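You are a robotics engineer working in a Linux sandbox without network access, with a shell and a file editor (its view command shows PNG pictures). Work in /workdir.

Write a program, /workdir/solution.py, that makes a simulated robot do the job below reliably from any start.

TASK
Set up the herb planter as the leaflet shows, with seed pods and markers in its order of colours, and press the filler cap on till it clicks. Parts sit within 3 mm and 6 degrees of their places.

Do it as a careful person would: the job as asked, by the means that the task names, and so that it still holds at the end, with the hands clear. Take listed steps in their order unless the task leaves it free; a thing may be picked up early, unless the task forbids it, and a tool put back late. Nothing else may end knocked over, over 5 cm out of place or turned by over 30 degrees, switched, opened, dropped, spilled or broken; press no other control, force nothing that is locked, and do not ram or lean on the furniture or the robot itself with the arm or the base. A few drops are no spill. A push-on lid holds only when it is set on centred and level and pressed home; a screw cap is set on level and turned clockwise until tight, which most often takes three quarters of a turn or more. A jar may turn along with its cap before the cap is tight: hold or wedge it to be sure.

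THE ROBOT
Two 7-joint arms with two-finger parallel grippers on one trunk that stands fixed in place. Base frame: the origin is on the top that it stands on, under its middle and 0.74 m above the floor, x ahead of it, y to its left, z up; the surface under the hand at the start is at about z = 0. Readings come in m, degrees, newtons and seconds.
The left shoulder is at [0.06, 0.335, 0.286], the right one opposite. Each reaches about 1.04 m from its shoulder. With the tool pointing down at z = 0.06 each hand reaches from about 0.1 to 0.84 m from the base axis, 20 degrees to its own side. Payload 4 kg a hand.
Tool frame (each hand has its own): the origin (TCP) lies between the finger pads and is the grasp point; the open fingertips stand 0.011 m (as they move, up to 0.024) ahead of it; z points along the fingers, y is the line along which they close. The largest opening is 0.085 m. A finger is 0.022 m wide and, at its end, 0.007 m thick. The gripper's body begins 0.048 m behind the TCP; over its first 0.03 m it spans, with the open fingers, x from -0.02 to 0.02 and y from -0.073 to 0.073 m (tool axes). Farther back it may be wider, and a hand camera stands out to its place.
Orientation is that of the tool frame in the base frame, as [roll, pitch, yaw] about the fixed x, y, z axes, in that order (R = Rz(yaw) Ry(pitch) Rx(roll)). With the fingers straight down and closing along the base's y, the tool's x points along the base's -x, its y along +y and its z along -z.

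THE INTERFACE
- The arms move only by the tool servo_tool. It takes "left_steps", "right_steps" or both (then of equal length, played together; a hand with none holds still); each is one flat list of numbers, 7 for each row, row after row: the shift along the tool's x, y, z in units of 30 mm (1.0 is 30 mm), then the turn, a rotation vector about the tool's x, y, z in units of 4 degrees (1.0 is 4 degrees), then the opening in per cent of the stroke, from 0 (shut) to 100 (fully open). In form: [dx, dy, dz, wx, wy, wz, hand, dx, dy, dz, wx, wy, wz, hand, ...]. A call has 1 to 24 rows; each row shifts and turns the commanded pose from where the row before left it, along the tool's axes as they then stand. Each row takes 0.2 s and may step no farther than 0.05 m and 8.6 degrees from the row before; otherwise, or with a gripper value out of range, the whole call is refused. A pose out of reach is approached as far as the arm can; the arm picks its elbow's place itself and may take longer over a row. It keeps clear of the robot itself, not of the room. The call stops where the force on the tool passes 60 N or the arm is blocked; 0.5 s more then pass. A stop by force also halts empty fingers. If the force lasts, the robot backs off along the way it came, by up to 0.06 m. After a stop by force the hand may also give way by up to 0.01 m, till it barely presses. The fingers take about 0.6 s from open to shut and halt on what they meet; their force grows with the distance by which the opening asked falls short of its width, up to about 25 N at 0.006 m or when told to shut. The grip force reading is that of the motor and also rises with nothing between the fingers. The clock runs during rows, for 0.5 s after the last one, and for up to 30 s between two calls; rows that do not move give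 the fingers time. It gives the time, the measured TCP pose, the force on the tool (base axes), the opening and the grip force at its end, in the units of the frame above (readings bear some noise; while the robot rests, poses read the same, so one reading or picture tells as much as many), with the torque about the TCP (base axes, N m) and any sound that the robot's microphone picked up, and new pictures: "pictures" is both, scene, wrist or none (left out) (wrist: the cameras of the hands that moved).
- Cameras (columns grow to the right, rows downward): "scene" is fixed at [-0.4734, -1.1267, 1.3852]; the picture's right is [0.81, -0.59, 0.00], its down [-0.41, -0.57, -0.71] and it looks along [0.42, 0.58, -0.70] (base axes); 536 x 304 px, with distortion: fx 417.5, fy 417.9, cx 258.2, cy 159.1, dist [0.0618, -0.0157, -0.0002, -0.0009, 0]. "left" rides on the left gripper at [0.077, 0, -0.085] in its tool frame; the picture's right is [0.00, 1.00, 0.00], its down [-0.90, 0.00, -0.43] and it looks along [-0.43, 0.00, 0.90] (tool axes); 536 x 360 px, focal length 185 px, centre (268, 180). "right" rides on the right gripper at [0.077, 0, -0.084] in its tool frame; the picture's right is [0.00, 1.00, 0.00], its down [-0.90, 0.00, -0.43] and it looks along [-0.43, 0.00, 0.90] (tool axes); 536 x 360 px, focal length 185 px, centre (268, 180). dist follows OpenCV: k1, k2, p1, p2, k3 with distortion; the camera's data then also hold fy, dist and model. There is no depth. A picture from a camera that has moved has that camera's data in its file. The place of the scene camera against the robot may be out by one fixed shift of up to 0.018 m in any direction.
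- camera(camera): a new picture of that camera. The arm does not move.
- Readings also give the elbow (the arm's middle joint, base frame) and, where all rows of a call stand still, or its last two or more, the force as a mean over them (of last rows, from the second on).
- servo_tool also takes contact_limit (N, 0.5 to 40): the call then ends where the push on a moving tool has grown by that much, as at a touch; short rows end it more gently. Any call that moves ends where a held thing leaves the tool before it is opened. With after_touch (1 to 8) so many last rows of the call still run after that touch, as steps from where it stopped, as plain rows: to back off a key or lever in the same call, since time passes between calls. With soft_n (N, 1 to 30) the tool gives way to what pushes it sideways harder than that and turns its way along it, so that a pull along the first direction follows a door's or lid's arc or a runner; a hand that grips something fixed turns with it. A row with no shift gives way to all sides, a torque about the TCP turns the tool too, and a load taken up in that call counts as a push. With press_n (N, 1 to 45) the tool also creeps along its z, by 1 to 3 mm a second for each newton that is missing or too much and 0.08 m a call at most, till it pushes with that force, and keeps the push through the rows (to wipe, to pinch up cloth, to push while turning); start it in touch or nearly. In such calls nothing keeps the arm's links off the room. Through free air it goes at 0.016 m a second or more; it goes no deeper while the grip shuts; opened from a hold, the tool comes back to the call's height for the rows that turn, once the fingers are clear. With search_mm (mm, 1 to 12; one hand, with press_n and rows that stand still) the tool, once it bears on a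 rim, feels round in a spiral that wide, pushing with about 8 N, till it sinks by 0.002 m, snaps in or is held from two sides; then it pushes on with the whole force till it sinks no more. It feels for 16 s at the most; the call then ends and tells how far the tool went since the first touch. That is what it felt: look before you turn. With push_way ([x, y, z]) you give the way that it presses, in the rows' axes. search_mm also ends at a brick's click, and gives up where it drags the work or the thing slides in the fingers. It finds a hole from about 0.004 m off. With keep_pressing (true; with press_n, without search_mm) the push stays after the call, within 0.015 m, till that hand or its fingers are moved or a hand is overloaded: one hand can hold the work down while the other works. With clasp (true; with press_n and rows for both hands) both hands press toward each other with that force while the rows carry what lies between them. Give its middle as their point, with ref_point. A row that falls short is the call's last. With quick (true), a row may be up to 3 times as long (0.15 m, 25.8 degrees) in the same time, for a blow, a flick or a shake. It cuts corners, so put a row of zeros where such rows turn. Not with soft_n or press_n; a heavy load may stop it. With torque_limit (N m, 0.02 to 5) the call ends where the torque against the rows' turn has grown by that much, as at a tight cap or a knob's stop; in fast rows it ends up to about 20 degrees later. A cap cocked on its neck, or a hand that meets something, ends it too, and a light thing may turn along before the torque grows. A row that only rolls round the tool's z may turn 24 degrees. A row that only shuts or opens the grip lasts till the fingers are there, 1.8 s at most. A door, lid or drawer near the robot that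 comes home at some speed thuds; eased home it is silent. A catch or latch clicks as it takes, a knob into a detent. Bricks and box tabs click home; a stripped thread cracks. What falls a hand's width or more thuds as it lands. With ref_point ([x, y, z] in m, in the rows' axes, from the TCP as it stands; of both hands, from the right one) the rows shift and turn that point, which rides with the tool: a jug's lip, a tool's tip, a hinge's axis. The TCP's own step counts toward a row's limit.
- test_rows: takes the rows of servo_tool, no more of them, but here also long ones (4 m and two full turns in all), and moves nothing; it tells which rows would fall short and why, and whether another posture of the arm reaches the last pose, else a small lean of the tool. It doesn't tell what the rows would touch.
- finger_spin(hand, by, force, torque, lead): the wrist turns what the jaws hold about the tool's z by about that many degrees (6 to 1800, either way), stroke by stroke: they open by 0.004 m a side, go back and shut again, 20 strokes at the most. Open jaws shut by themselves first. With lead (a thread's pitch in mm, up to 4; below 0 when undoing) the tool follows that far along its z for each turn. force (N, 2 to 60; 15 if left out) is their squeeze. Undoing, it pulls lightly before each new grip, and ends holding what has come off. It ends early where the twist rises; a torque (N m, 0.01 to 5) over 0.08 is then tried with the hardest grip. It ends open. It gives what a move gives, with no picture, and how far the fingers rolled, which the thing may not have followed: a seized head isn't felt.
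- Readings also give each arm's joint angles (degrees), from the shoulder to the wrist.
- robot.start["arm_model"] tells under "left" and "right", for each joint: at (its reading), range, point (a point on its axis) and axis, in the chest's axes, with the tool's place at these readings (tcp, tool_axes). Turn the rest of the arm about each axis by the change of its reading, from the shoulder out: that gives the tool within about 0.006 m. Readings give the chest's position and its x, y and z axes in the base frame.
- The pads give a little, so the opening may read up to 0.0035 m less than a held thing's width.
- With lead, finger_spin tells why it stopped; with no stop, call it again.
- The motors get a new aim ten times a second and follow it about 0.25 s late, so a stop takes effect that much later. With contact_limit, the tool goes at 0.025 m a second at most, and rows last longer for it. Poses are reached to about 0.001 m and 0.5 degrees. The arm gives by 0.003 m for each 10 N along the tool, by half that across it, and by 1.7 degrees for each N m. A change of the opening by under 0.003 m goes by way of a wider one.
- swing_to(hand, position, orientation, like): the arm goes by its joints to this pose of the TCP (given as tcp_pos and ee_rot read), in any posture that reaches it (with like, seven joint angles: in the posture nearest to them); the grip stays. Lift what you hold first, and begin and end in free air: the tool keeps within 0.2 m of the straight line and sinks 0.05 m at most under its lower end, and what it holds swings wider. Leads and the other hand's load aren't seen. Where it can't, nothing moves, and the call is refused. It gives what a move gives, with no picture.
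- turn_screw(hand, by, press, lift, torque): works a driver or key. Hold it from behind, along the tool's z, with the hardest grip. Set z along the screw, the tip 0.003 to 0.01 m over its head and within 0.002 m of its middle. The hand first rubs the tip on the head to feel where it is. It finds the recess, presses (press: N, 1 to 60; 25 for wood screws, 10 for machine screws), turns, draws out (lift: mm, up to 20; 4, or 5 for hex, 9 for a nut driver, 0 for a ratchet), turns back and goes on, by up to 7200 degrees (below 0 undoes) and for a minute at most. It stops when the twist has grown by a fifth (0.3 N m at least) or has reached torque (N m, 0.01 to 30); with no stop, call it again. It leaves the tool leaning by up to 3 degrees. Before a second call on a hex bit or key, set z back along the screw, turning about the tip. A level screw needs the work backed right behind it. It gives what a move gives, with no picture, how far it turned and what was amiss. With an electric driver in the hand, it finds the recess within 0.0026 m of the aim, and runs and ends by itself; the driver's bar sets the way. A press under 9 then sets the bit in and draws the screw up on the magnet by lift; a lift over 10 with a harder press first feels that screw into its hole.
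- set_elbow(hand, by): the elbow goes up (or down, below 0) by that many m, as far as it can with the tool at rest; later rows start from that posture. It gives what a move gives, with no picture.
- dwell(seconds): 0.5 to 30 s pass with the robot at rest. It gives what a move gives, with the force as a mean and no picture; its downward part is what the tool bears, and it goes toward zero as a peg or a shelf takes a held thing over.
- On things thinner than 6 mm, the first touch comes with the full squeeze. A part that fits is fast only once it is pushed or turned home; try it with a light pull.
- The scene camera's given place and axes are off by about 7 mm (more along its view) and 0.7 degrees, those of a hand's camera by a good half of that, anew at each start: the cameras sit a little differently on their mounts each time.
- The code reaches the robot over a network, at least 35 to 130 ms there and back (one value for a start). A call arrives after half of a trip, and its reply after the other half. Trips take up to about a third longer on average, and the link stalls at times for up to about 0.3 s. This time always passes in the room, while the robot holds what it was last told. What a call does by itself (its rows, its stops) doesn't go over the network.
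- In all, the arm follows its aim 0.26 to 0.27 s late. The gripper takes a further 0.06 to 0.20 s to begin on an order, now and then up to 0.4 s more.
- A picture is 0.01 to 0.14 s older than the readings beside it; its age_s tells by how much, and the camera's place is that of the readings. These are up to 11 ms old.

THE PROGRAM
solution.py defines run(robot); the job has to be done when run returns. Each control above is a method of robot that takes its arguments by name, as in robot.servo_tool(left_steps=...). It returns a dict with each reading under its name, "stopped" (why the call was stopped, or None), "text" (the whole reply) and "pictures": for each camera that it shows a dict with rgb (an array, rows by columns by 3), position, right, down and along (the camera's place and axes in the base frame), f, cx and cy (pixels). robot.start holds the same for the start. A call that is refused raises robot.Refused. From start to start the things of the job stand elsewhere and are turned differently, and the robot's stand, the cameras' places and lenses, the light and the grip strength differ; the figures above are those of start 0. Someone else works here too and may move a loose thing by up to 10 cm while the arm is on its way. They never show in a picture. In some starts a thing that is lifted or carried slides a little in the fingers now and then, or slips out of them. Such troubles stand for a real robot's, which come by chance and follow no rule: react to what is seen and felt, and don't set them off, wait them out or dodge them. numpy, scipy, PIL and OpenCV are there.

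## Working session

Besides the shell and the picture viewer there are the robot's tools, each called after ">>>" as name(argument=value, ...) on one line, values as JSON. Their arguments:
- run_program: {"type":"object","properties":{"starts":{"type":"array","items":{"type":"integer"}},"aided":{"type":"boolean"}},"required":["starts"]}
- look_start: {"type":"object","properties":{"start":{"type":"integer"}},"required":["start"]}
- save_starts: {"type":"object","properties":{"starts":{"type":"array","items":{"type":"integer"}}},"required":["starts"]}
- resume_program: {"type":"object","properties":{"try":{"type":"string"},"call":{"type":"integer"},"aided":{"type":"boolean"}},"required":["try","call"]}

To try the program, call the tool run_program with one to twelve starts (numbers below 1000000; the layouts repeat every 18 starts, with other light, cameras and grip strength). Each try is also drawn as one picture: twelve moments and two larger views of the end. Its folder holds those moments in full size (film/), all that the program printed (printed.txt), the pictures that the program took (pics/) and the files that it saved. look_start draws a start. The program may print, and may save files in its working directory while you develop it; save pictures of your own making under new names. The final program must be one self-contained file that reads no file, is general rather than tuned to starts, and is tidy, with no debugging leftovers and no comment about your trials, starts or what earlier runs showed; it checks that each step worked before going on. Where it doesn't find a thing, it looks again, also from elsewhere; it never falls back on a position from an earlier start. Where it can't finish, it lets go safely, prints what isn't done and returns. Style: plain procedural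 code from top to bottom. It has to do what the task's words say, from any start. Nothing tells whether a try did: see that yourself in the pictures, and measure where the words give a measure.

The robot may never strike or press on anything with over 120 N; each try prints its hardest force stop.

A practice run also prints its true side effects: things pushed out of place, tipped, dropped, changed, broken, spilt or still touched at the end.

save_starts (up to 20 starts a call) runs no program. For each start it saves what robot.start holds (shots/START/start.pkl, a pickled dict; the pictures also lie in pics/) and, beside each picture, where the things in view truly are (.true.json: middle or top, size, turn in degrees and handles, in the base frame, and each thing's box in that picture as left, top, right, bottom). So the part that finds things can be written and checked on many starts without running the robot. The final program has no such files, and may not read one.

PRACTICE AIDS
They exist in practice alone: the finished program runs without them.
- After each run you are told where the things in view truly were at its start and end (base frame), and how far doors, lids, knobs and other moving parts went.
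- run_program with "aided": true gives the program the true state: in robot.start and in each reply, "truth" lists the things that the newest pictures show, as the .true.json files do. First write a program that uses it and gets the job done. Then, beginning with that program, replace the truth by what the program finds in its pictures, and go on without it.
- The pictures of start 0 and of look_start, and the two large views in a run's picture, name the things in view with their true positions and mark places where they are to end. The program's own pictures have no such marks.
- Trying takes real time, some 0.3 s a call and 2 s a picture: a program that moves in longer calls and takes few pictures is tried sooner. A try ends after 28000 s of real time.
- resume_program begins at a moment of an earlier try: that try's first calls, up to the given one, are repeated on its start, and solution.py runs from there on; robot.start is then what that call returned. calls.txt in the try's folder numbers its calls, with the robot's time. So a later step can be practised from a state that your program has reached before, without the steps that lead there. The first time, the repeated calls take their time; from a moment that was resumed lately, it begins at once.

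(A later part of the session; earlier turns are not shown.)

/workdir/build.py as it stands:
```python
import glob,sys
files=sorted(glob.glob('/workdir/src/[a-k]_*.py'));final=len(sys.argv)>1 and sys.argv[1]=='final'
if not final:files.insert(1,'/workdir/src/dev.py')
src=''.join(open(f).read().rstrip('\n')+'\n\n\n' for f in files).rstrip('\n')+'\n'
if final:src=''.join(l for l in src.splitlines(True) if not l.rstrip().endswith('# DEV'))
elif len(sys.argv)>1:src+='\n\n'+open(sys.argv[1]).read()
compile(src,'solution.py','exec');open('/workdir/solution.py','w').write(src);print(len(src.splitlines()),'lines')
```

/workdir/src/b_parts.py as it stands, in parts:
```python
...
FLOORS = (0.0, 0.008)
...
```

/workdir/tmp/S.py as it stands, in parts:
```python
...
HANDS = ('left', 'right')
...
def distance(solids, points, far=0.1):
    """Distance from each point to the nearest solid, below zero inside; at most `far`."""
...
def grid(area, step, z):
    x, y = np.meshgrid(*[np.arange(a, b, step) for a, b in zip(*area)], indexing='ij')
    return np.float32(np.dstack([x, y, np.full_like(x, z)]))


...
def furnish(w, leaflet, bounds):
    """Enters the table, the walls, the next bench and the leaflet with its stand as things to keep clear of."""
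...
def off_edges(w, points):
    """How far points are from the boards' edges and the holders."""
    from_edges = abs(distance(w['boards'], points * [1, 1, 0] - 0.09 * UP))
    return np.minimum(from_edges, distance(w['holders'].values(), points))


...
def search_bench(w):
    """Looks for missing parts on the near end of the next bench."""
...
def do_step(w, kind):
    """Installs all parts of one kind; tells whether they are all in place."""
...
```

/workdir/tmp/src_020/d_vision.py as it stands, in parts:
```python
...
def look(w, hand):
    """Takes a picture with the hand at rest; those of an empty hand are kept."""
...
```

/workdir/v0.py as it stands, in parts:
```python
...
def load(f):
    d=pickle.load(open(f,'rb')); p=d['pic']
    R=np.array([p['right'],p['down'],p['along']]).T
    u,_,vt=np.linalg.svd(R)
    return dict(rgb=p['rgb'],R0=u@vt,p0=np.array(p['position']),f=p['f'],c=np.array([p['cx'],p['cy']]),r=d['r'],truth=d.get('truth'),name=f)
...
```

```bash
cd /workdir; ls runs/021_start72 | head -20; ls runs/021_start72/v*.pkl | wc -l; grep -n "pic 15[0-9]\|pic 16[0-9]\|pic 17[0-9]\|FAIL\|LOST\|lost\|survey\|AUDIT" runs/021_start72/printed.txt | tail -60 | cut -c1-220; tail -5 runs/021_start72/calls.txt; cat src/c_arm.py
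```

```text
calls.txt
film
film.png
pics
printed.txt
solution.py
v001.pkl
v002.pkl
v003.pkl
v004.pkl
v005.pkl
v006.pkl
v007.pkl
v008.pkl
v009.pkl
v010.pkl
v011.pkl
v012.pkl
v013.pkl
v014.pkl
161
630:  AUDIT green pod [ 0.3  0.  -0. ] tilt 0/0 
642:  AUDIT green pod [-0.5 -0.3  2. ] tilt 0/1; green pod [-0.  -0.3 -1. ] tilt 0/1; green pod [-0.  -0.3 -1. ] tilt 0/1 
667:survey 16 views 4 need 0.0
673:  AUDIT green pod [-0.9  1.1 -0.3] tilt 0/0; purple pod [ 0.   0.1 -0.3] tilt 0/0; yellow pod [ 1.   1.1 -0.3] tilt 0/0; red pod [-1.   0.1 -0.3] tilt 0/0 
681:  AUDIT purple marker [-0.3 -0.1 -0.9] tilt 0/0 
686:  AUDIT purple marker [-0.3 -0.1 -0.9] tilt 0/0 
696:  AUDIT purple marker [-0.4 -0.7  0. ] tilt 0/0; purple marker [-0.4 -0.7 -1.6] tilt 0/0; purple marker [-0.4 -0.7 -1.6] tilt 0/0 
708:  AUDIT purple marker [-0.5  0.1 -0.7] tilt 0/0 
718:  AUDIT green marker [-0.3 -0.2 -0.9] tilt 0/0 
723:  AUDIT green marker [-0.6 -0.  -0.9] tilt 0/0 
735:  AUDIT green marker [-0.2 -0.1 -0.6] tilt 0/0; green marker [-0.2 -0.1 -0.6] tilt 0/0; green marker [ -0.2   3.5 -10.2] tilt 12/0 
747:  AUDIT green marker [ 0.5  1.  -0.7] tilt 0/0 
771:  AUDIT red marker [-0.4  0.  -1. ] tilt 0/0; red marker [-0.4  0.  -0.9] tilt 0/0; red marker [-0.4  0.  -0.9] tilt 0/0 
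787:  AUDIT red marker [ 0.8  1.  -0.6] tilt 0/0 
794:  AUDIT yellow marker [-0.7  0.8 -0.9] tilt 0/0 
799:  AUDIT yellow marker [-1.3  0.8 -1.4] tilt 2/0 
811:  AUDIT yellow marker [-0.2  0.  -0.8] tilt 0/2; yellow marker [ 0.4  0.  -0.1] tilt 0/2; yellow marker [ 0.4  0.  -0.1] tilt 0/2 
839:survey 16 views 4 need 0.0091
845:  AUDIT green marker [ 1.   1.2 -0.8] tilt 0/0; purple marker [ 0.1  0.2 -0.8] tilt 0/0; yellow marker [ 0.2  0.2 -0.8] tilt 0/0 
853:  AUDIT dome [-0.   0.4 -0.5] tilt 0/0 
861:  AUDIT dome [ 0.   0.3 -0.5] tilt 0/0 
873:  AUDIT dome [-0.3 -0.3 -0.8] tilt 0/0; dome [-0.3 -0.3 -0.1] tilt 0/0; dome [-0.3 -0.3 -0.1] tilt 0/0 
888:  AUDIT dome [-0.5  0.3 -0.5] tilt 0/0 
895:  AUDIT dome [-0.5  0.9 -0.5] tilt 0/0 
901:  AUDIT dome [-0.3  0.7 -0.5] tilt 0/0 
911:PUT FAILED, lost
928:survey 49 views 5 need 0.0358
930:  AUDIT deck [-0.4  0.3 -0. ] tilt 0/0; green pod [-0.5  1.3 -0.5] tilt 0/0; green marker [ 1.   1.2 -0.8] tilt 0/0; purple pod [-0.4  0.3 -0.5] tilt 0/0; purple marker [ 0.1  0.2 -0.8] tilt 0/0; yellow pod [ 0.7  1.
947:survey 115 views 10 need 0.0151
951:  AUDIT deck [-0.4  0.3 -0. ] tilt 0/0; green pod [-0.5  1.3 -0.5] tilt 0/0; green marker [ 1.   1.2 -0.8] tilt 0/0; purple pod [-0.4  0.3 -0.5] tilt 0/0; purple marker [ 0.1  0.2 -0.8] tilt 0/0; yellow pod [ 0.7  1.
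1011:survey 417 views 26 need 0.153
1026:  AUDIT deck [-0.4  0.3 -0. ] tilt 0/0; green pod [-0.5  1.3 -0.5] tilt 0/0; green marker [ 1.   1.2 -0.8] tilt 0/0; purple pod [-0.4  0.3 -0.5] tilt 0/0; purple marker [ 0.1  0.2 -0.8] tilt 0/0; yellow pod [ 0.7  1
1034:  AUDIT dome [ 0.3  0.1 -0.5] tilt 0/0 
1041:  AUDIT dome [ 64.3 -10.9  -0.5] tilt 0/0 
1054:survey 4 views 3 need 0.0
1069:survey 46 views 7 need 0.0247
1072:  AUDIT deck [-0.4  0.3 -0. ] tilt 0/0; green pod [-0.5  1.3 -0.5] tilt 0/0; green marker [ 1.   1.2 -0.8] tilt 0/0; purple pod [-0.4  0.3 -0.5] tilt 0/0; purple marker [ 0.1  0.2 -0.8] tilt 0/0; yellow pod [ 0.7  1
1078:  AUDIT dome [ 0.3 -0.3 -0.5] tilt 0/0 
1083:  AUDIT dome [ 0.3 -0.1 -0.5] tilt 0/0 
1092:   pic 150
1094:  AUDIT dome [ 0.7 -0.8  1.6] tilt 0/0; dome [ 1.1 -1.2 -1.6] tilt 0/0; dome [-1.3  0.8  0.4] tilt 0/0 
1112:   pic 151
1115:  AUDIT dome [-1.8 -1.  -0.6] tilt 0/0 
1121:   pic 152
1122:  AUDIT dome [-0.   0.3 -0.5] tilt 0/0 
1126:   pic 153
1128:  AUDIT dome [ 0.1  0.4 -0.5] tilt 0/0 
1137:   pic 154
1139:  AUDIT dome [ 0.2 -0.1 -0.6] tilt 0/1; dome [ 0.3 -0.2 -0.1] tilt 0/1; dome [ 0.3 -0.2 -0.1] tilt 0/1 
1158:   pic 155
1161:  AUDIT dome [ 0.3  0.1 -0.6] tilt 0/0 
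1165:   pic 156
1168:   pic 157
1171:   pic 158
1176:   pic 159
1179:   pic 160
1184:   pic 161
1185:survey 4 views 6 need 0.2136
1203:    views = survey(w, table_points(w, (centre - reach, centre + reach)), wanted, views)
1204:  File "solution.py", line 1249, in survey
730 1347.0 s swing_to
731 1356.1 s swing_to
732 1357.6 s swing_to
733 1358.4 s servo_tool
734 1364.5 s swing_to
# ---------------------------------------------------------------- the arms

# The robot keeps its arms about this much farther apart than their size needs.
ARM_MARGIN = 0.025
# Ways round things in a swing: at which shares of it the hand is shifted, and how far inward, aside and upward.
DETOURS = sorted(itertools.product(((0.5,), (0.02, 0.98)), (0, 0.08, -0.08, 0.2), (0, 0.1, -0.1), (0, 0.05, 0.12, 0.2)),
                 key=lambda way: abs(way[1]) + abs(way[2]) + way[3] + 0.1 * len(way[0]))
TRUNK = [rod(np.zeros(3), np.array([0, 0, 0.11]), 0.055),
         (np.array([-0.02, 0, 0.09]), np.eye(3), np.array([0.06, 0.02, 0.025]), 0.02),
         rod(np.array([0, 0, 0.1]), np.array([-0.2, 0, 0.6]), 0.025)]


def begin(robot):
    """The program's state: latest readings, arm models and all that is known about the table."""
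    w = dict(robot=robot, read=robot.start, arm={}, gap={}, mount={}, views=[], things=[], room=[], bench=[], held={},
             park={}, holders={}, failed=[], heard='', step='deck', lost=0, clicked=False)
    for hand in HANDS:
        model, chest = robot.start['arm_model'][hand], robot.start['chest position']
        points, tcp = np.add(model['point'], chest), np.add(model['tcp'], chest)
        w['arm'][hand] = dict(
            joints=np.array(model['at']), limits=np.array(model['range'])[:, 1], points=points, tcp=tcp,
            axes=unit(np.array(model['axis'])), tool=np.array(model['tool_axes']).T,
            shoulder=np.r_[points[0, :2], points[1, 2]],
            upper=np.linalg.norm(points[3] - points[1]), fore=np.linalg.norm(points[5] - points[3]),
            wrist=np.linalg.norm(tcp - points[5]))
        w['gap'][hand] = OPEN
        w['mount'][hand] = np.zeros(6)
    return w


def other(hand):
    return HANDS[hand == 'left']


def pose(w, hand):
    axes = Rotation.from_euler('xyz', w['read'][hand + '_ee_rot'], degrees=True).as_matrix()
    return np.array(w['read'][hand + '_tcp_pos'], float), axes


def width(w, hand):
    return w['read'][hand + '_gripper_width']


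def fingertip(gap):
    """How far the fingertips stand ahead of the TCP at this opening."""
    return 0.011 + 0.05715 * (np.sqrt(1 - ((gap / 2 - 0.0057) / 0.05715) ** 2) - np.cos(0.7))


def finger_sections(gap):
    """Cross-sections of one finger and its links: z, inner y, outer y, half width in x."""
    g, z = gap / 2, fingertip(gap)
    return np.array([[z, g, g + 0.007, 0.011], [z - 0.007, g, g + 0.0135, 0.011], [z - 0.037, g, g + 0.0135, 0.011],
                     [z - 0.043, g, g + 0.031, 0.014], [-0.072, 0.008, 0.057 + 0.4 * g, 0.02],
                     [-0.1, 0.0, 0.057 + 0.4 * g, 0.02]])


@functools.lru_cache
def hand_points(gap):
    """Points on the gripper and its camera in the tool frame, and the room to leave round each."""
    sections = finger_sections(gap)
    points = []
    for behind in (0, 3.5, 7, 13, 20, 28, 37, 43, 52, 64, 78, 94, 110):
        z = sections[0, 0] - behind / 1000
        inner, outer, half = (np.interp(-z, -sections[:, 0], sections[:, k]) for k in (1, 2, 3))
        along, across = (7, 4) if behind in (0, 7) else (3, 2)
        for side in (-1, 1):
            points += itertools.product(np.linspace(-half, half, along), side * np.linspace(inner, outer, across), [z])
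    points += itertools.product((-0.015, 0.015), (-0.015, 0, 0.015), (-0.052,))
    points += itertools.product((0.05, 0.07, 0.09), (-0.022, 0, 0.022), (-0.08,))
    points += itertools.product((0.1,), (-0.022, 0, 0.022), (-0.105, -0.125))
    points = np.array(points)
    return points, np.interp(-points[:, 2], [0.0, 0.08], [0.0, 0.008])


def posture(w, hand, p, R):
    """Elbow, wrist and joint figures of the arm for tool poses (p, R), with the elbow upright."""
    arm, z = w['arm'][hand], R[..., 2]
    wrist = p - arm['wrist'] * z
    span = np.linalg.norm(wrist - arm['shoulder'], axis=-1, keepdims=True)
    along = (wrist - arm['shoulder']) / span
    left = unit(cross(UP, along))
    ahead = (arm['upper'] ** 2 - arm['fore'] ** 2 + span ** 2) / (2 * span)
    upper = ahead * along + np.sqrt(np.maximum(arm['upper'] ** 2 - ahead ** 2, 0)) * cross(along, left)
    fore = unit(wrist - arm['shoulder'] - upper)
    back = np.where(abs(swept(left, cross(fore, z), fore)) > 130, -1, 1)
    out = unit(fore - z * dot(fore, z)[..., None]) * back[..., None]
    return dict(wrist=wrist, elbow=arm['shoulder'] + upper, span=span[..., 0],
                bearing=swept([1, 0, 0], along * [1, 1, 0], UP), rise=swept(UP, upper, left), fold=angle(upper, fore),
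                twist=swept(left, cross(out, z), fore), bend=back * angle(fore, z),
                roll=swept(-out, R[..., 0], -z) % 360, back=back)


def ease(w, hand, p, R):
    """How far poses lie within the joints' ranges, roughly in degrees; below zero they are out of reach."""
    g = posture(w, hand, p, R)
    return np.min([(g['span'] - 0.256) * 300, (0.718 - g['span']) * 300, abs(g['bend']) - 14, 108 - abs(g['bend']),
                   (g['roll'] - 10) * 0.6, 346 - g['roll'], 80 + 40 * g['back'] - abs(g['twist'])], axis=0)


def arm_solids(w, hand, p, R, elbow=None, margin=0.0):
    g = posture(w, hand, p, R)
    elbow = g['elbow'] if elbow is None else np.array(elbow)
    return [column(w, hand, 0.6 * margin),
            rod(w['arm'][hand]['shoulder'] - 2 * margin * UP, elbow, 0.055 + 1.6 * margin),
            rod(elbow, g['wrist'], 0.055 + margin), rod(g['wrist'] - 0.05 * R[:, 2], p - 0.1 * R[:, 2], 0.05 + margin),
            (p + R @ [0.04, 0, -0.05], R, np.array([0.06, 0.07, 0.075]), 0.005)]


def column(w, hand, margin=0.0):
    shoulder = w['arm'][hand]['shoulder']
    return rod(shoulder * [1, 1, 0], shoulder + 0.05 * UP, 0.058 + margin)


def obstacles(w, hand, but=None, parked=False):
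    """All that this hand has to keep clear of, with the other arm where it is, or parked."""
    far = other(hand)
    arm = (arm_solids(w, far, *w['park'][far], margin=ARM_MARGIN) if parked and w['park'] else
           arm_solids(w, far, *pose(w, far), w['read'][far + '_elbow'], ARM_MARGIN))
    things = solids_of_all(thing for thing in w['things'] if thing is not but and thing is not w['held'].get(hand))
    return w['room'] + w['bench'] + TRUNK + arm + things


def clearance(w, hand, p, R, gap, solids, load=None, elbow=None):
    """Free room, up to 0.025 m, round the hand, its load (points in the tool frame) and the arm at poses (p, R)."""
    (points, margins), own = hand_points(gap), solids + [column(w, hand)]
    tips = margins < 0.002
    groups = [(points[tips], margins[tips]), (points[~tips], margins[~tips]),
              (np.outer(np.linspace(-0.115, -0.31, 8), UP), 0.052)] + ([] if load is None else [(load, 0)])
    rooms = [(distance(own, p[:, None] + points @ R.transpose(0, 2, 1), 0.025 + np.max(margins)) - margins).min(1)
             for points, margins in groups]
    g, t = posture(w, hand, p, R), np.linspace(0, 1, 7)[1:, None, None]
    elbow = g['elbow'] if elbow is None else elbow
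    links = np.concatenate([elbow * t + end * (1 - t) for end in (w['arm'][hand]['shoulder'], g['wrist'])])
    return np.min(rooms + [distance(solids, links).min(0) - 0.07], axis=0)


def forward(arm, joints):
    """Tool positions, tool axes and elbows for rows of joint angles."""
    frames = np.tile(np.eye(4), (len(joints), 1, 1))
    for i, (point, axis) in enumerate(zip(arm['points'], arm['axes'])):
        if i == 3:
            elbow = frames[:, :3] @ np.r_[point, 1]
        step = np.tile(np.eye(4), (len(joints), 1, 1))
        step[:, :3, :3] = turn(axis, joints[:, i] - arm['joints'][i])
        step[:, :3, 3] = point - step[:, :3, :3] @ point
        frames = frames @ step
    return frames[:, :3] @ np.r_[arm['tcp'], 1], frames[:, :3, :3] @ arm['tool'], elbow


def joints_for(w, hand, p, R):
    """Rows of joint angles for tool poses, with the elbow upright."""
    aim, side = p, 1 if hand == 'right' else -1
    for _ in range(4):
        g = posture(w, hand, aim, R)
        joints = np.c_[side * g['bearing'], g['rise'], np.zeros(len(p)), g['fold'], -side * g['twist'], g['bend'],
                       side * (g['roll'] - 180)]
        aim = aim + p - forward(w['arm'][hand], joints)[0]
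    return joints


# ---------------------------------------------------------------- moving

def rows_for(start, poses, gap):
    (p, R), rows = start, []
    for p1, R1 in poses:
        spin = Rotation.from_matrix(R.T @ R1).as_rotvec(degrees=True)
        rows += [*(R.T @ (p1 - p) / 0.03), *(spin / 4), 100 * min(gap / OPEN, 1)]
        p, R = p1, R1
    return [float(x) for x in rows]


def play(w, hand, poses, **options):
    """One servo call through these poses, counted from the measured pose; returns its reply."""
    rows = rows_for(pose(w, hand), poses, w['gap'][hand])
    w['read'] = w['robot'].servo_tool(**{hand + '_steps': rows}, **options)
    w['heard'] += w['read'].get('heard') or ''
    trace(w, hand, poses, options)  # DEV
    return w['read']


def reachable(w, hand, poses):
    """Asks the robot whether it would get through these poses."""
    rows = rows_for(pose(w, hand), poses, w['gap'][hand])
    text = w['robot'].test_rows(**{hand + '_steps': rows})['text']
    log('   test', text[:200])  # DEV
    return 'hand would fall short' not in text


def rest(w, hand, rows=1, **options):
    return play(w, hand, [pose(w, hand)] * rows, **options)


def grip(w, hand, gap):
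    w['gap'][hand] = gap
    rest(w, hand)


def is_at(w, hand, p, R):
    p1, R1 = pose(w, hand)
    return np.linalg.norm(p1 - p) < 0.012 and Rotation.from_matrix(R.T @ R1).magnitude() < np.radians(4)


def line(start, p, R, step=0.035, degrees=7):
    spin = Rotation.from_matrix(start[1].T @ R).as_rotvec(degrees=True)
    count = int(max(np.linalg.norm(p - start[0]) / step, np.linalg.norm(spin) / degrees)) + 1
    return [(start[0] + (p - start[0]) * t, start[1] @ turn(spin, t)) for t in np.linspace(0, 1, count + 1)[1:]]


def follow(w, hand, poses, chunk=16, **options):
    """Plays the poses in as many calls as it takes; tells whether the last one was reached."""
    poses = [each for a, b in zip(poses[:1] + poses, poses) for each in line(a, *b, 0.049, 8.4)]
    for first in range(0, len(poses), chunk):
        part = poses[first:first + chunk]
        rows = (line(pose(w, hand), *part[0], 0.049, 8.4) + part[1:])[:24]
        if play(w, hand, rows, **options)['stopped'] or not is_at(w, hand, *rows[-1]):
            return False
    return is_at(w, hand, *poses[-1])


def go(w, hand, p, R=None, step=0.035, **options):
    """A straight move."""
    start = pose(w, hand)
    return follow(w, hand, line(start, p, start[1] if R is None else R, step), 22, **options)


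def settle(w, hand, p, R, within=0.0004, axes=2):
    """Works off the error that is left after a move: sideways, or along all three axes."""
    for _ in range(5):
        now = pose(w, hand)[0]
        if np.linalg.norm((now - p)[:axes]) < within or not go(w, hand, np.r_[p[:axes], now[axes:]], R):
            return


def between(stops, degrees):
    """Rows of joint angles on the straight lines through these stops, no more than `degrees` apart."""
    legs = zip(stops, stops[1:])
    return np.concatenate([np.linspace(a, b, int((abs(b - a) / degrees).max()) + 2)[1:] for a, b in legs])


def routes(w, hand, p, R):
    """Yields free ways to a pose, short and roomy ones first; each is the joint angles to pass through."""
    arm, load, gap = w['arm'][hand], load_points(w, hand), max(w['gap'][hand], width(w, hand))
    solids = obstacles(w, hand) + [half_space(UP * CRUISE, UP)]

    def room_on(path):
        places, axes, elbows = forward(arm, path)
        return clearance(w, hand, places, axes, gap, solids, load, elbows).min()
    start, goal = np.array(w['read'][hand + '_joint angles']), joints_for(w, hand, p[None], R[None])[0]
    wanted, tight = min(0.012, room_on(np.array([start, goal])) - 0.001), []
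    for shares, inward, aside, upward in DETOURS:
        places, axes, _ = forward(arm, start + np.outer(shares, goal - start))
        out = unit((places - arm['shoulder']) * [1, 1, 0])
        vias = joints_for(w, hand, places - inward * out + aside * cross(UP, out) + upward * UP, axes)
        stops = np.array([start, *(vias if inward or aside or upward else []), goal])
        if (abs(stops[1:-1]) < arm['limits'] - 4).all():
            room, legs = room_on(between(stops, [3] * 6 + [7])), between(stops, [60] * 6 + [360])
            if room >= wanted:
                yield legs
            elif room > min(0.002, wanted - 0.002):
                tight.append((room, legs))
    yield from (legs for _, legs in sorted(tight, key=lambda way: -way[0]))


def swing(w, hand, joints):
    """Turns the joints evenly to these angles; tells whether they got there."""
    (p,), (R,), _ = forward(w['arm'][hand], joints[None])
    try:
        w['read'] = w['robot'].swing_to(hand=hand, position=p.tolist(), like=joints.tolist(),
                                        orientation=Rotation.from_matrix(R).as_euler('xyz', degrees=True).tolist())
    except w['robot'].Refused:
        log('swing refused', hand, p, joints)  # DEV
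        w['read'] = dict(w['read'], stopped=None)
        return False
    trace(w, hand, [(p, R)], dict(swing=np.round(w['read'][hand + '_joint angles'] - joints).astype(int).tolist()))  # DEV
    return not w['read']['stopped'] and is_at(w, hand, p, R)


def travel(w, hand, p, R):
    """Moves through free air to a pose; tells whether the hand got there."""
    for passed_over in (0, 2, 8):
        legs = next(itertools.islice(routes(w, hand, p, R), passed_over, None), None)
        if legs is None:
            log('no route', hand, p)  # DEV
            return False
        if all(swing(w, hand, joints) for joints in legs):
            return True
        if w['read']['stopped']:
            return False
    return False
```

```bash
cd /workdir; cat x1.py; echo ------; cat x2.py; sed -n 1180,1215p runs/021_start72/printed.txt | cut -c1-260; cat src/d_vision.py | sed -n 1,70p
```

```text
def run(robot):
    w=begin(robot);w['room']=[half_space(UP*CRUISE,UP)]
    def probe(h,poses,tag):
        r=robot.test_rows(**{h+'_steps':rows_for(pose(w,h),poses,w['gap'][h])});print('TEST',tag,{k:v for k,v in r.items() if k!='pictures'})
    travel(w,'right',*ring_pose(w,'right',-55,0.33,0.34));print(w['read']['right_elbow'])
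    travel(w,'left',np.array([0.25,0.0,0.25]),pointing_down(180+0-30))
    for yaw in(225,135,45):
        R=pointing_down(yaw);travel(w,'left',np.array([0.1,-0.08,0.25]),R);print(w['read']['left_elbow'],w['read']['right_elbow'])
        for z in(0.25,0.08):
            probe('left',[(np.array([0.06,-0.1-0.01*k,z]),R) for k in range(20)],f'yaw {yaw} z {z} y=-.1-.01k')
        probe('left',[(np.array([0.28-0.01*k,-0.33,0.08]),R) for k in range(20)],f'yaw {yaw} x=.28-.01k')
    R=pointing_down(180);travel(w,'left',np.array([0.3,0.0,0.25]),R)
    for yaw in(180,90):
        R=pointing_down(yaw-40);travel(w,'left',np.array([0.28,0.05,0.25]),R)
        probe('left',[(np.array([0.24-0.01*k,0.0,0.07]),R) for k in range(20)],f'trunk yaw {yaw-40} x=.24-.01k')
    travel(w,'left',np.array([0.38,0.33,0.3]),pointing_down(196))
    R=pointing_down(180);travel(w,'left',np.array([0.36,0.3,0.2]),R)
    probe('left',[(np.array([0.36-0.01*k,0.3,0.07]),R) for k in range(20)],f'own x=.36-.01k')
    for yaw in(270,320,340,355,370):
        print('YAW',yaw);travel(w,'left',np.array([0.366,0.227,0.17]),pointing_down(yaw))
    print(' '*2500)
------
def solve(arm,p,R,q,q3):
    def miss(x):
        j=np.r_[x[:2],q3,x[2:]];p1,R1,_=forward(arm,j);return np.r_[p1-p,0.2*Rotation.from_matrix(R.T@R1).as_rotvec()]
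    r=least_squares(miss,np.delete(q,2));return np.r_[r.x[:2],q3,r.x[2:]],r.cost
def run(robot):
    w=begin(robot);rng=np.random.default_rng(int(abs(robot.start['right_tcp_pos'][0])*1e4));data=[]
    w['room']=[half_space(UP*CRUISE,UP),half_space([0.62,0,0],[-1,0,0]),half_space([0,0.75,0],[0,-1,0]),(np.array([0.6,0.2,0.1]),np.eye(3),np.array([0.15,0.4,0.18]),0.0)]
    J=lambda h:np.array(w['read'][h+'_joint angles'])
    def swing(h,p,R,like):
        t=w['read']['t'];q0=J(h)
        try:
            w['read']=robot.swing_to(hand=h,position=p.tolist(),orientation=Rotation.from_matrix(R).as_euler('xyz',degrees=True).tolist(),like=like.tolist())
            print('swing',h,'dt %.1f'%(w['read']['t']-t),'from',q0,'like',np.round(like),'miss',np.round(J(h)-like,1),'perr',np.round((pose(w,h)[0]-p)*1000,1),w['read']['stopped'],'|',w['read']['text'][:100].replace('\n',' '))
        except robot.Refused as e:print('swing',h,'from',q0,'like',np.round(like),'REFUSED',str(e)[:300])
    for h in('right','left'):
        arm=w['arm'][h]
        for k in range(22):
            b=rng.uniform(-70,10) if h=='right' else rng.uniform(-30,30)
            p,R=ring_pose(w,h,b,rng.uniform(0.2,0.5),rng.uniform(0.17,0.35),rng.choice([0,0,25,-25]),rng.uniform(50,310))
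            if ease(w,h,p,R)<5 or clearance(w,h,p[None],R[None],OPEN,obstacles(w,h))[0]<0.02:continue
            poses=route(w,h,p,R)
            if poses is None:continue
            if k%2:
                q=J(h);c=0 if h=='right' else 25
                for pp,RR in poses:q,cost=solve(arm,pp,RR,q,c)
                if cost<1e-8 and (abs(q)<[175,126,175,145,175,117,175]).all():swing(h,p,R,q)
                else:print('no ik',np.round(q),cost)
                continue
            n=[2,5,24][k//2%3]
            for i in range(0,len(poses),n):
                q0,s0,t=J(h),pose(w,h),w['read']['t'];part=poses[i:i+n];part=line(s0,*part[0],0.049,8.4)+part[1:]
                w['read']=robot.servo_tool(**{h+'_steps':rows_for(s0,part[:24],OPEN)});data.append(dict(h=h,q0=q0,s0=s0,poses=part[:24],q1=J(h),s1=pose(w,h),dt=w['read']['t']-t,elbow=w['read'][h+'_elbow']))
            q,cost=solve(arm,*pose(w,h),J(h),0 if h=='right' else 25)
            if k%4==0 and cost<1e-8:swing(h,*pose(w,h),q)
        if h=='right':
            p,R=ring_pose(w,h,-50,0.4,0.3);travel(w,h,p,R)
    pickle.dump((w['arm'],data),open('data.pkl','wb'));print(' '*2500)
   . l 1347.0 n 1 p [0.399 0.051 0.18 ] err [-0.3  0.3  0.5] 0.3 elb 8 q7 64.7 F [-0.6, -0.5, 0.5] w 0.0852 {'swing': [-1, 0, -1, 0, 1, 0, 0]}  
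   . l 1356.1 n 1 p [0.492 0.249 0.18 ] err [-0.1 -0.6  0.1] 0.2 elb 1 q7 -100.6 F [0.7, 0.1, 0.5] w 0.0852 {'swing': [2, 0, 2, 0, -1, 0, 1]}  
   . l 1357.6 n 1 p [0.572 0.24  0.179] err [-0.2  0.3 -0.9] 0.2 elb 2 q7 -103.5 F [0.1, 0.5, 0.0] w 0.0852 {'swing': [1, 0, 2, 0, -1, 0, 1]}  
   . l 1358.4 n 1 p [0.572 0.24  0.18 ] err [0.2 0.  1.1] 0.2 elb 2 q7 -103.5 F [-0.7, 0.1, 0.5] w 0.0852   
   pic 161
survey 4 views 6 need 0.2136
   refit dome 4 match 0.13 369 [-0.5  0.4 -0.4] tilt 168
GONE dome [ 0.6619 -0.0122  0.0503]
The work had to be broken off: ValueError('cannot reshape array of size 0 into shape (0,2)')
Traceback (most recent call last):
  File "solution.py", line 2088, in run
    set_up(w)
    ~~~~~~^^^
  File "solution.py", line 2080, in set_up
    if not do_step(w, kind):
           ~~~~~~~^^^^^^^^^
  File "solution.py", line 2057, in do_step
    look_again(w, parts)
    ~~~~~~~~~~^^^^^^^^^^
  File "solution.py", line 1430, in look_again
    search(w, gone[0]['p'], views)
    ~~~~~~^^^^^^^^^^^^^^^^^^^^^^^^
  File "solution.py", line 1389, in search
    views = survey(w, table_points(w, (centre - reach, centre + reach)), wanted, views)
  File "solution.py", line 1249, in survey
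    count(view)
    ~~~~~^^^^^^
  File "solution.py", line 1244, in count
    directions, quality = sight_lines(view, camera(w, view), points)
                          ~~~~~~~~~~~^^^^^^^^^^^^^^^^^^^^^^^^^^^^^^^
  File "solution.py", line 1226, in sight_lines
    shown = sample(view['free'], project(view, cam, points).reshape(-1, len(points), 2)).reshape(rays.shape[:-1])
                                 ~~~~~~~~~~~~~~~~~~~~~~~~~~~~~~~~~~^^^^^^^^^^^^^^^^^^^^
ValueError: cannot reshape array of size 0 into shape (0,2)
   . l 1364.5 n 1 p [0.346 0.495 0.34 ] err [-0.2 -0.3 -0.1] 0.4 elb 2 q7 0.3 F [0.3, 0.6, -1.2] w 0.0852 {'swing': [2, 0, 3, 0, 0, 0, 0]}  
Not done: 1 x dome
# ---------------------------------------------------------------- seeing

PITCH = np.radians(25.5)
CAMERA_AT = np.array([0.077, 0.0, -0.085])
CAMERA_AXES = np.array([[0, 1, 0], [-np.cos(PITCH), 0, -np.sin(PITCH)], [-np.sin(PITCH), 0, np.cos(PITCH)]]).T
# The way in which red, green and blue change from the surroundings into each tone.
CONTRAST = dict(green=(-0.6, 1, -0.5), purple=(0.3, -1.1, 0.8), yellow=(0.1, 0.7, -1.1), red=(1, -1.2, 0),
                blue=(-1, 0, 0.9), orange=(1, -0.6, -0.7), black=(-0.35, -0.35, -0.2), brown=(-0.3, -0.4, -0.2),
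                white=(0, 0.3, 0.7), clear=(-1.5, 1, 0.5), tank=(-2.5, 2.3, 0.2))


def camera(w, view):
    """Place and axes of the camera that took a view: the tool's pose and the calibrated mount."""
    (p, R), mount = view['tool'], w['mount'][view['hand']]
    return p + R @ (CAMERA_AT + CAMERA_AXES @ mount[:3]), R @ CAMERA_AXES @ turn(np.degrees(mount[3:]), 1.0)


def project(view, cam, points):
    local = (points - cam[0]) @ cam[1]
    return local[..., :2] / np.maximum(local[..., 2:], 0.002) * view['focal'] + view['centre']


def sample(image, pixels):
    pixels = np.float32(pixels)
    return np.float32(cv2.remap(image, pixels[..., 0], pixels[..., 1], cv2.INTER_LINEAR))


def finger_mask(w, view):
    """1 where the picture is not hidden by the gripper."""
    (p, R), cam = view['tool'], camera(w, view)
    sections = finger_sections(view['gap'])
    lumps = [[(x * half, side * y, z)
              for z, inner, outer, half in sections[k:k + 2] for x in (-1, 1) for y in (inner, outer)]
             for k in range(len(sections) - 1) for side in (-1, 1)]
    lumps.append(list(itertools.product((-0.015, 0.015), (-0.03, 0.03), (-0.05, -0.1))))
    hidden = np.zeros(view['rgb'].shape[:2], np.uint8)
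    for lump in lumps:
        pixels = np.clip(project(view, cam, p + np.array(lump) @ R.T), -9000, 9000)
        cv2.fillConvexPoly(hidden, cv2.convexHull(np.int32(pixels)), 1)
    hidden[[0, -1]] = hidden[:, [0, -1]] = 1
    size = 3 if w['mount'][view['hand']].any() else 21
    return 1 - cv2.dilate(hidden, np.ones((size, size), np.uint8))


def white_balance(rgb):
    """Takes out the colour cast, from the commonest near-grey colour: that of table and walls."""
    pixels = rgb[::4, ::4].reshape(-1, 3)
    pixels = np.log(pixels[(pixels.min(1) > 45) & (pixels.max(1) < 245)])
    casts, cast = pixels - pixels.mean(1, keepdims=True), np.array([0.04, 0.0, -0.04])
    for radius in (0.25, 0.16, 0.12):
        near = np.linalg.norm(casts - cast, axis=1) < radius
        if near.sum() > 200:
            cast = np.median(casts[near], axis=0)
    return np.uint8(np.minimum(rgb * np.float32(np.exp(-cast)) + 0.5, 255))


def make_view(w, hand, reply):
    picture = reply['pictures'][hand]
    rgb = white_balance(cv2.GaussianBlur(np.float32(picture['rgb']), (0, 0), 0.6))
    view = dict(hand=hand, tool=pose(w, hand), gap=width(w, hand), time=reply['t'], rgb=rgb, focal=picture['f'],
                centre=np.array([picture['cx'], picture['cy']]) - 0.5, blocks=obstacles_to_sight(w, hand))
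    view['free'] = finger_mask(w, view)
    return view


def obstacles_to_sight(w, hand):
    far = other(hand)
    return TRUNK + [column(w, hand)] + arm_solids(w, far, *pose(w, far), w['read'][far + '_elbow'])
```

```bash
cd /workdir; cat > mkres.py <<'EOF'
# usage: mkres.py RUN_startN picnum  -> x4.py harness that continues from that state
import pickle,sys,base64,zlib,glob
d,n=sys.argv[1],int(sys.argv[2]);k=int(d.split('start')[1])
x=pickle.load(open(f'runs/{d}/v{n:03d}.pkl','rb'));st={a:b for a,b in x['state'].items() if b is not None}
s0=pickle.load(open(f'shots/{k%18}/start.pkl','rb'))
blob=base64.b64encode(zlib.compress(pickle.dumps((st,s0['arm_model'])))).decode()
open('x4.py','w').write(f'''BLOB={blob!r}
import base64,zlib
_begin=begin
def begin(robot):
    st,model=pickle.loads(zlib.decompress(base64.b64decode(BLOB)))
    print('has model','arm_model' in robot.start)
    robot.start.setdefault('arm_model',model)
    w=_begin(robot);w.update(st);w['clicked']=True;w['held']={{}};w['failed']=[]
    (front,right),(back,left)=w['table']
    furnish(w,w['sheet'],(back,left,right))
    w['things']=[t for t in w['things'] if t['kind']=='tank' or 'seat' in t]
    for h in HANDS:look(w,h)
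    places=np.float64(grid((w['table'][0]+0.06,w['table'][1]-0.06),0.02,0)).reshape(-1,3);places[:,2]=FLOORS[1]*(distance(w['boards'],places)<0);w['flat']=places[off_edges(w,places)>0.05]
    return w
def set_up(w):
    w['step']='dome';w['lost']=0
    search_bench(w)
    for kind in ('dome','marker'):
        if not do_step(w,kind):return
''')
EOF
python mkres.py 021_start72 161 && python build.py x4.py; sed -n 70,220p src/d_vision.py | grep -n "def look" -A14
```

```text
2163 lines
2:def look(w, hand):
3-    """Takes a picture with the hand at rest; those of an empty hand are kept."""
4-    reply = rest(w, hand, pictures='wrist')
5-    dump(w, hand, reply)  # DEV
6-    view = make_view(w, hand, reply)
7-    if hand not in w['held']:
8-        w['views'].append(view)
9-    return view
10-
11-
12-def in_sight(w, view, points, but=()):
13-    """Which points the view shows, given the gripper, the robot and the known things in between."""
14-    cam = camera(w, view)
15-    seen = sample(view['free'], project(view, cam, points)[None])[0] > 0.99
16-    if seen.any():
```

>>> resume_program(try="021_start72", call=734, aided=true)

```text
start 72: the program ran to its end; ended at 1592 s after 115 calls; force stops 0; side effects: none; picture: runs/022_start72/film.png
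truly, at the start (base frame, m): planter deck middle [0.302, 0.226, 0.025], turned -1.0 degrees; pod cup middle [0.108, -0.499, 0.03], turned 29.0 degrees; basil seed pod middle [0.333, -0.338, 0.042], turned 68.0 degrees; sprouting dome middle [0.241, -0.445, 0.028], turned -80.0 degrees; basil marker middle [0.269, 0.323, 0.03], turned -91.0 degrees; pod cup middle [0.046, -0.214, 0.03], turned -127.0 degrees; chive seed pod middle [0.281, -0.21, 0.042], turned 79.0 degrees; sprouting dome middle [0.545, -0.317, 0.02], turned -100.0 degrees; chive marker middle [0.409, 0.32, 0.03], turned -91.0 degrees; pod cup middle [0.149, 0.023, 0.03], turned -122.0 degrees; sprouting dome middle [0.504, -0.511, 0.02], turned -29.0 degrees; dill marker middle [0.199, 0.324, 0.03], turned -91.0 degrees; pod cup middle [0.327, -0.27, 0.038], turned -96.0 degrees; thyme seed pod middle [0.432, -0.135, 0.034], turned -42.0 degrees; sprouting dome middle [0.405, -0.265, 0.028], turned -116.0 degrees; thyme marker middle [0.339, 0.321, 0.03], turned -91.0 degrees
truly, at the end (base frame, m): planter deck middle [0.317, -0.023, 0.077], turned -90.0 degrees; pod cup middle [0.321, 0.019, 0.049], turned -91.0 degrees; basil seed pod middle [0.322, 0.084, 0.056], turned -56.0 degrees; sprouting dome middle [0.32, -0.131, 0.088], turned -111.0 degrees; basil marker middle [0.276, 0.084, 0.087], turned -90.0 degrees; pod cup middle [0.321, -0.065, 0.049], turned 84.0 degrees; chive seed pod middle [0.321, 0.019, 0.056], turned 80.0 degrees; sprouting dome middle [0.321, 0.085, 0.088], turned -176.0 degrees; chive marker middle [0.277, 0.019, 0.087], turned -90.0 degrees; pod cup middle [0.321, 0.085, 0.049], turned -108.0 degrees; dill seed pod middle [0.32, -0.065, 0.056], turned 62.0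 degrees; sprouting dome middle [0.32, 0.019, 0.088], turned -134.0 degrees; dill marker middle [0.277, -0.065, 0.087], turned -90.0 degrees; pod cup middle [0.321, -0.131, 0.049], turned -21.0 degrees; thyme seed pod middle [0.321, -0.132, 0.056], turned -103.0 degrees; sprouting dome middle [0.322, -0.064, 0.088], turned 0.0 degrees
```

```bash
cd /workdir; grep -v "^   \. \|^   pic" runs/022_start72/printed.txt | cut -c1-200 | head -70
```

```text
has model True
survey 160 views 10 need 0.3954
spots ring [0.31]
   spot [ 0.5035 -0.8345  0.024 ] [0.] ('dome', 0.75, 721, 90) lying
BENCH 10 [('dome', array([ 0.51699745, -0.82416646,  0.02395868]), np.float64(0.7183245116675927))]
PICK dome right lean 90 total 2.7 [ 0.5012 -0.8356  0.024 ] tilt 90 goal None t 1407.0
   test every row is in reach
  AUDIT dome [-0.1 -0.4 -0. ] tilt 90/90 
  AUDIT dome [-0.1 -0.5 -0. ] tilt 90/90 
PUT dome score 1.6 [ 0.4545 -0.5108  0.026 ]
   test every row is in reach
  hold dome match 0.18 194 shift [ 0.  -0.  -0.6] [-0.  0. -0.] slid 0.18 free 0.25 [-4.7 -0.   5.6] 11.3
  AUDIT dome [1.  0.3 0.2] tilt 90/90; dome [1.  0.3 0.8] tilt 90/90; dome [-3.1 -1.1 -1.6] tilt 79/90 
  lower [0 0] [ 0.1  0.  -2.6]
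PICK dome right lean -45 total 1.8 [ 0.4545 -0.5108  0.026 ] tilt 90 goal -42 t 1455.8
   test every row is in reach
  AUDIT dome [ 0.6 -0.6 -0. ] tilt 90/90 
   refit dome 1 match 0.52 225 [0.4 0.1 0.2] tilt 90
  AUDIT dome [ 0.9 -0.5 -0. ] tilt 90/90 
PUT dome score 0.8 [0.3203 0.0191 0.0679]
   test every row is in reach
  hold dome match 0.52 244 shift [-0.  -0.   0.9] [0. 0. 0.] slid 0.52 free 0.52 [-0.  -0.   0.9] 0.0
  AUDIT dome [ 0.1 -0.6 -0.3] tilt 0/0; dome [-0.3  0.  -1. ] tilt 0/0; dome [-0.3  0.  -1. ] tilt 0/0 
  lower [0 0] [-0.3 -0.1 -0.5]
survey 16 views 8 need 0.0465
  deck [0.4 0.1 0.1] [ 0.  -0.7 60.5] 0.73
   refit dome 4 match 0.52 731 [-0.3  0.4  0.6] tilt 0
   refit dome 4 match 0.57 730 [0.1 0.3 0.2] tilt 0
   refit dome 4 match 0.54 783 [1.1 0.4 0.4] tilt 1
   refit dome 4 match 0.54 729 [-0.9  0.1  0.6] tilt 0
  AUDIT dome [ 0.8  0.2 -0.5] tilt 0/0; dome [-0.4  0.2 -0.5] tilt 0/0; dome [-1.3 -0.8 -0.5] tilt 0/0; dome [ 0.7  0.2 -0.5] tilt 0/0 
survey 16 views 4 need 0.0098
  deck [-0.   0.2 -0. ] [-0.  -0.5 60.5] 0.74
   refit green marker 4 match 0.82 155 [-1.2 -0.6 -0.3] tilt 0
   refit purple marker 4 match 0.77 128 [-0.1 -0.1 -0. ] tilt 1
   refit yellow marker 3 match 0.79 100 [-0.9 -0.4 -0.5] tilt 0
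   refit red marker 4 match 0.80 154 [-1.2 -1.1 -0.3] tilt 0
  AUDIT green marker [ 1.   1.3 -0.8] tilt 0/0; purple marker [ 0.1  0.3 -0.8] tilt 0/0; yellow marker [ 0.2  0.3 -0.8] tilt 0/0 
The planter is set up.
END t 1591.9 calls 111 pics 30
                                                                                                                                                                                                        
```

View /workdir/runs/022_start72/film.png

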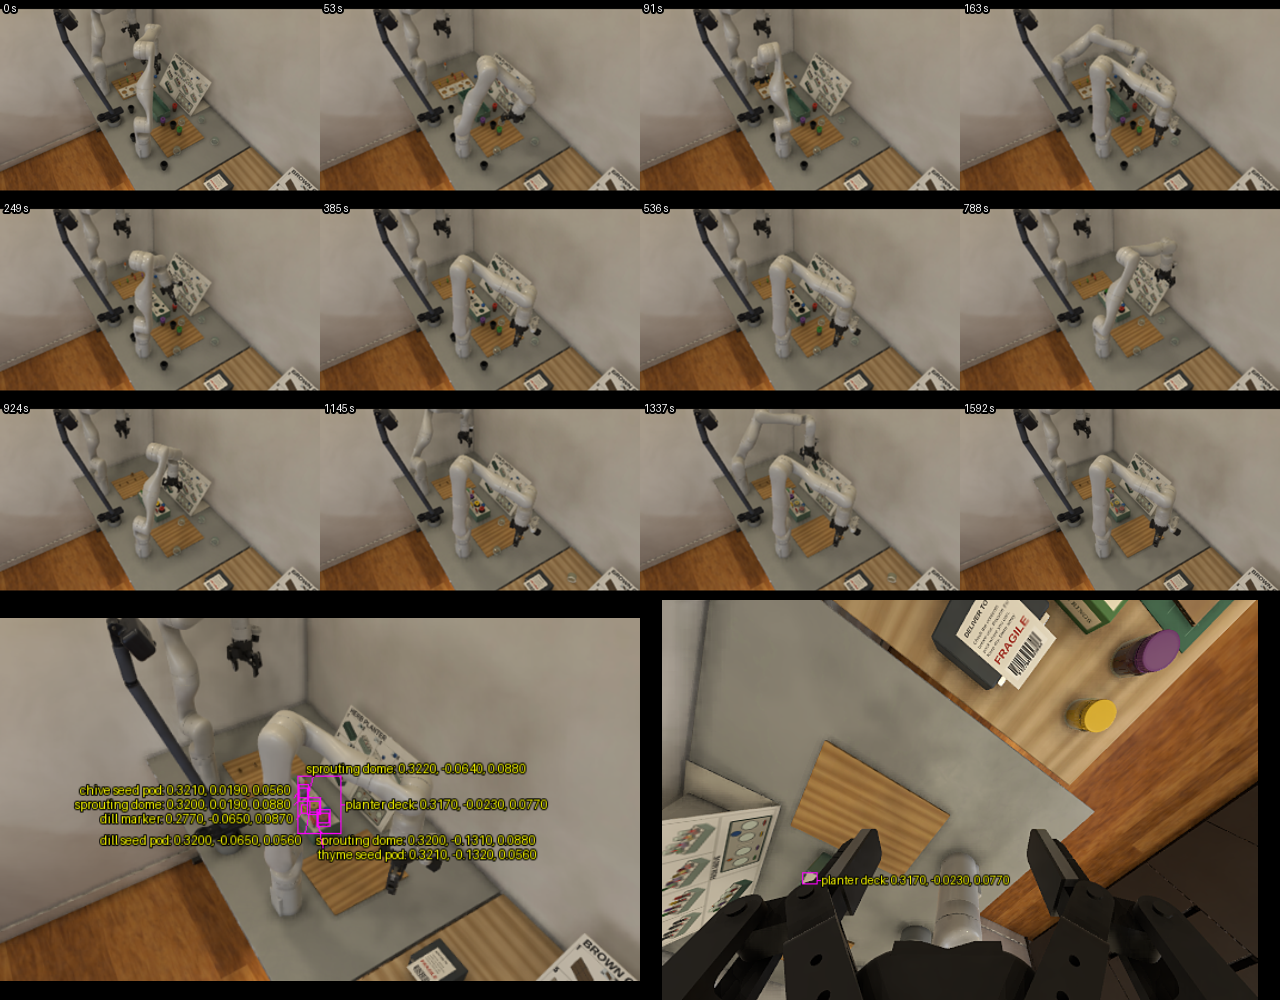

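```bash
cd /workdir; python build.py final && grep -c "DEV" solution.py; cp solution.py tmp/solution_023_final.py; rm -rf tmp/src_023; cp -r src tmp/src_023
```

```text
2075 lines
0
```

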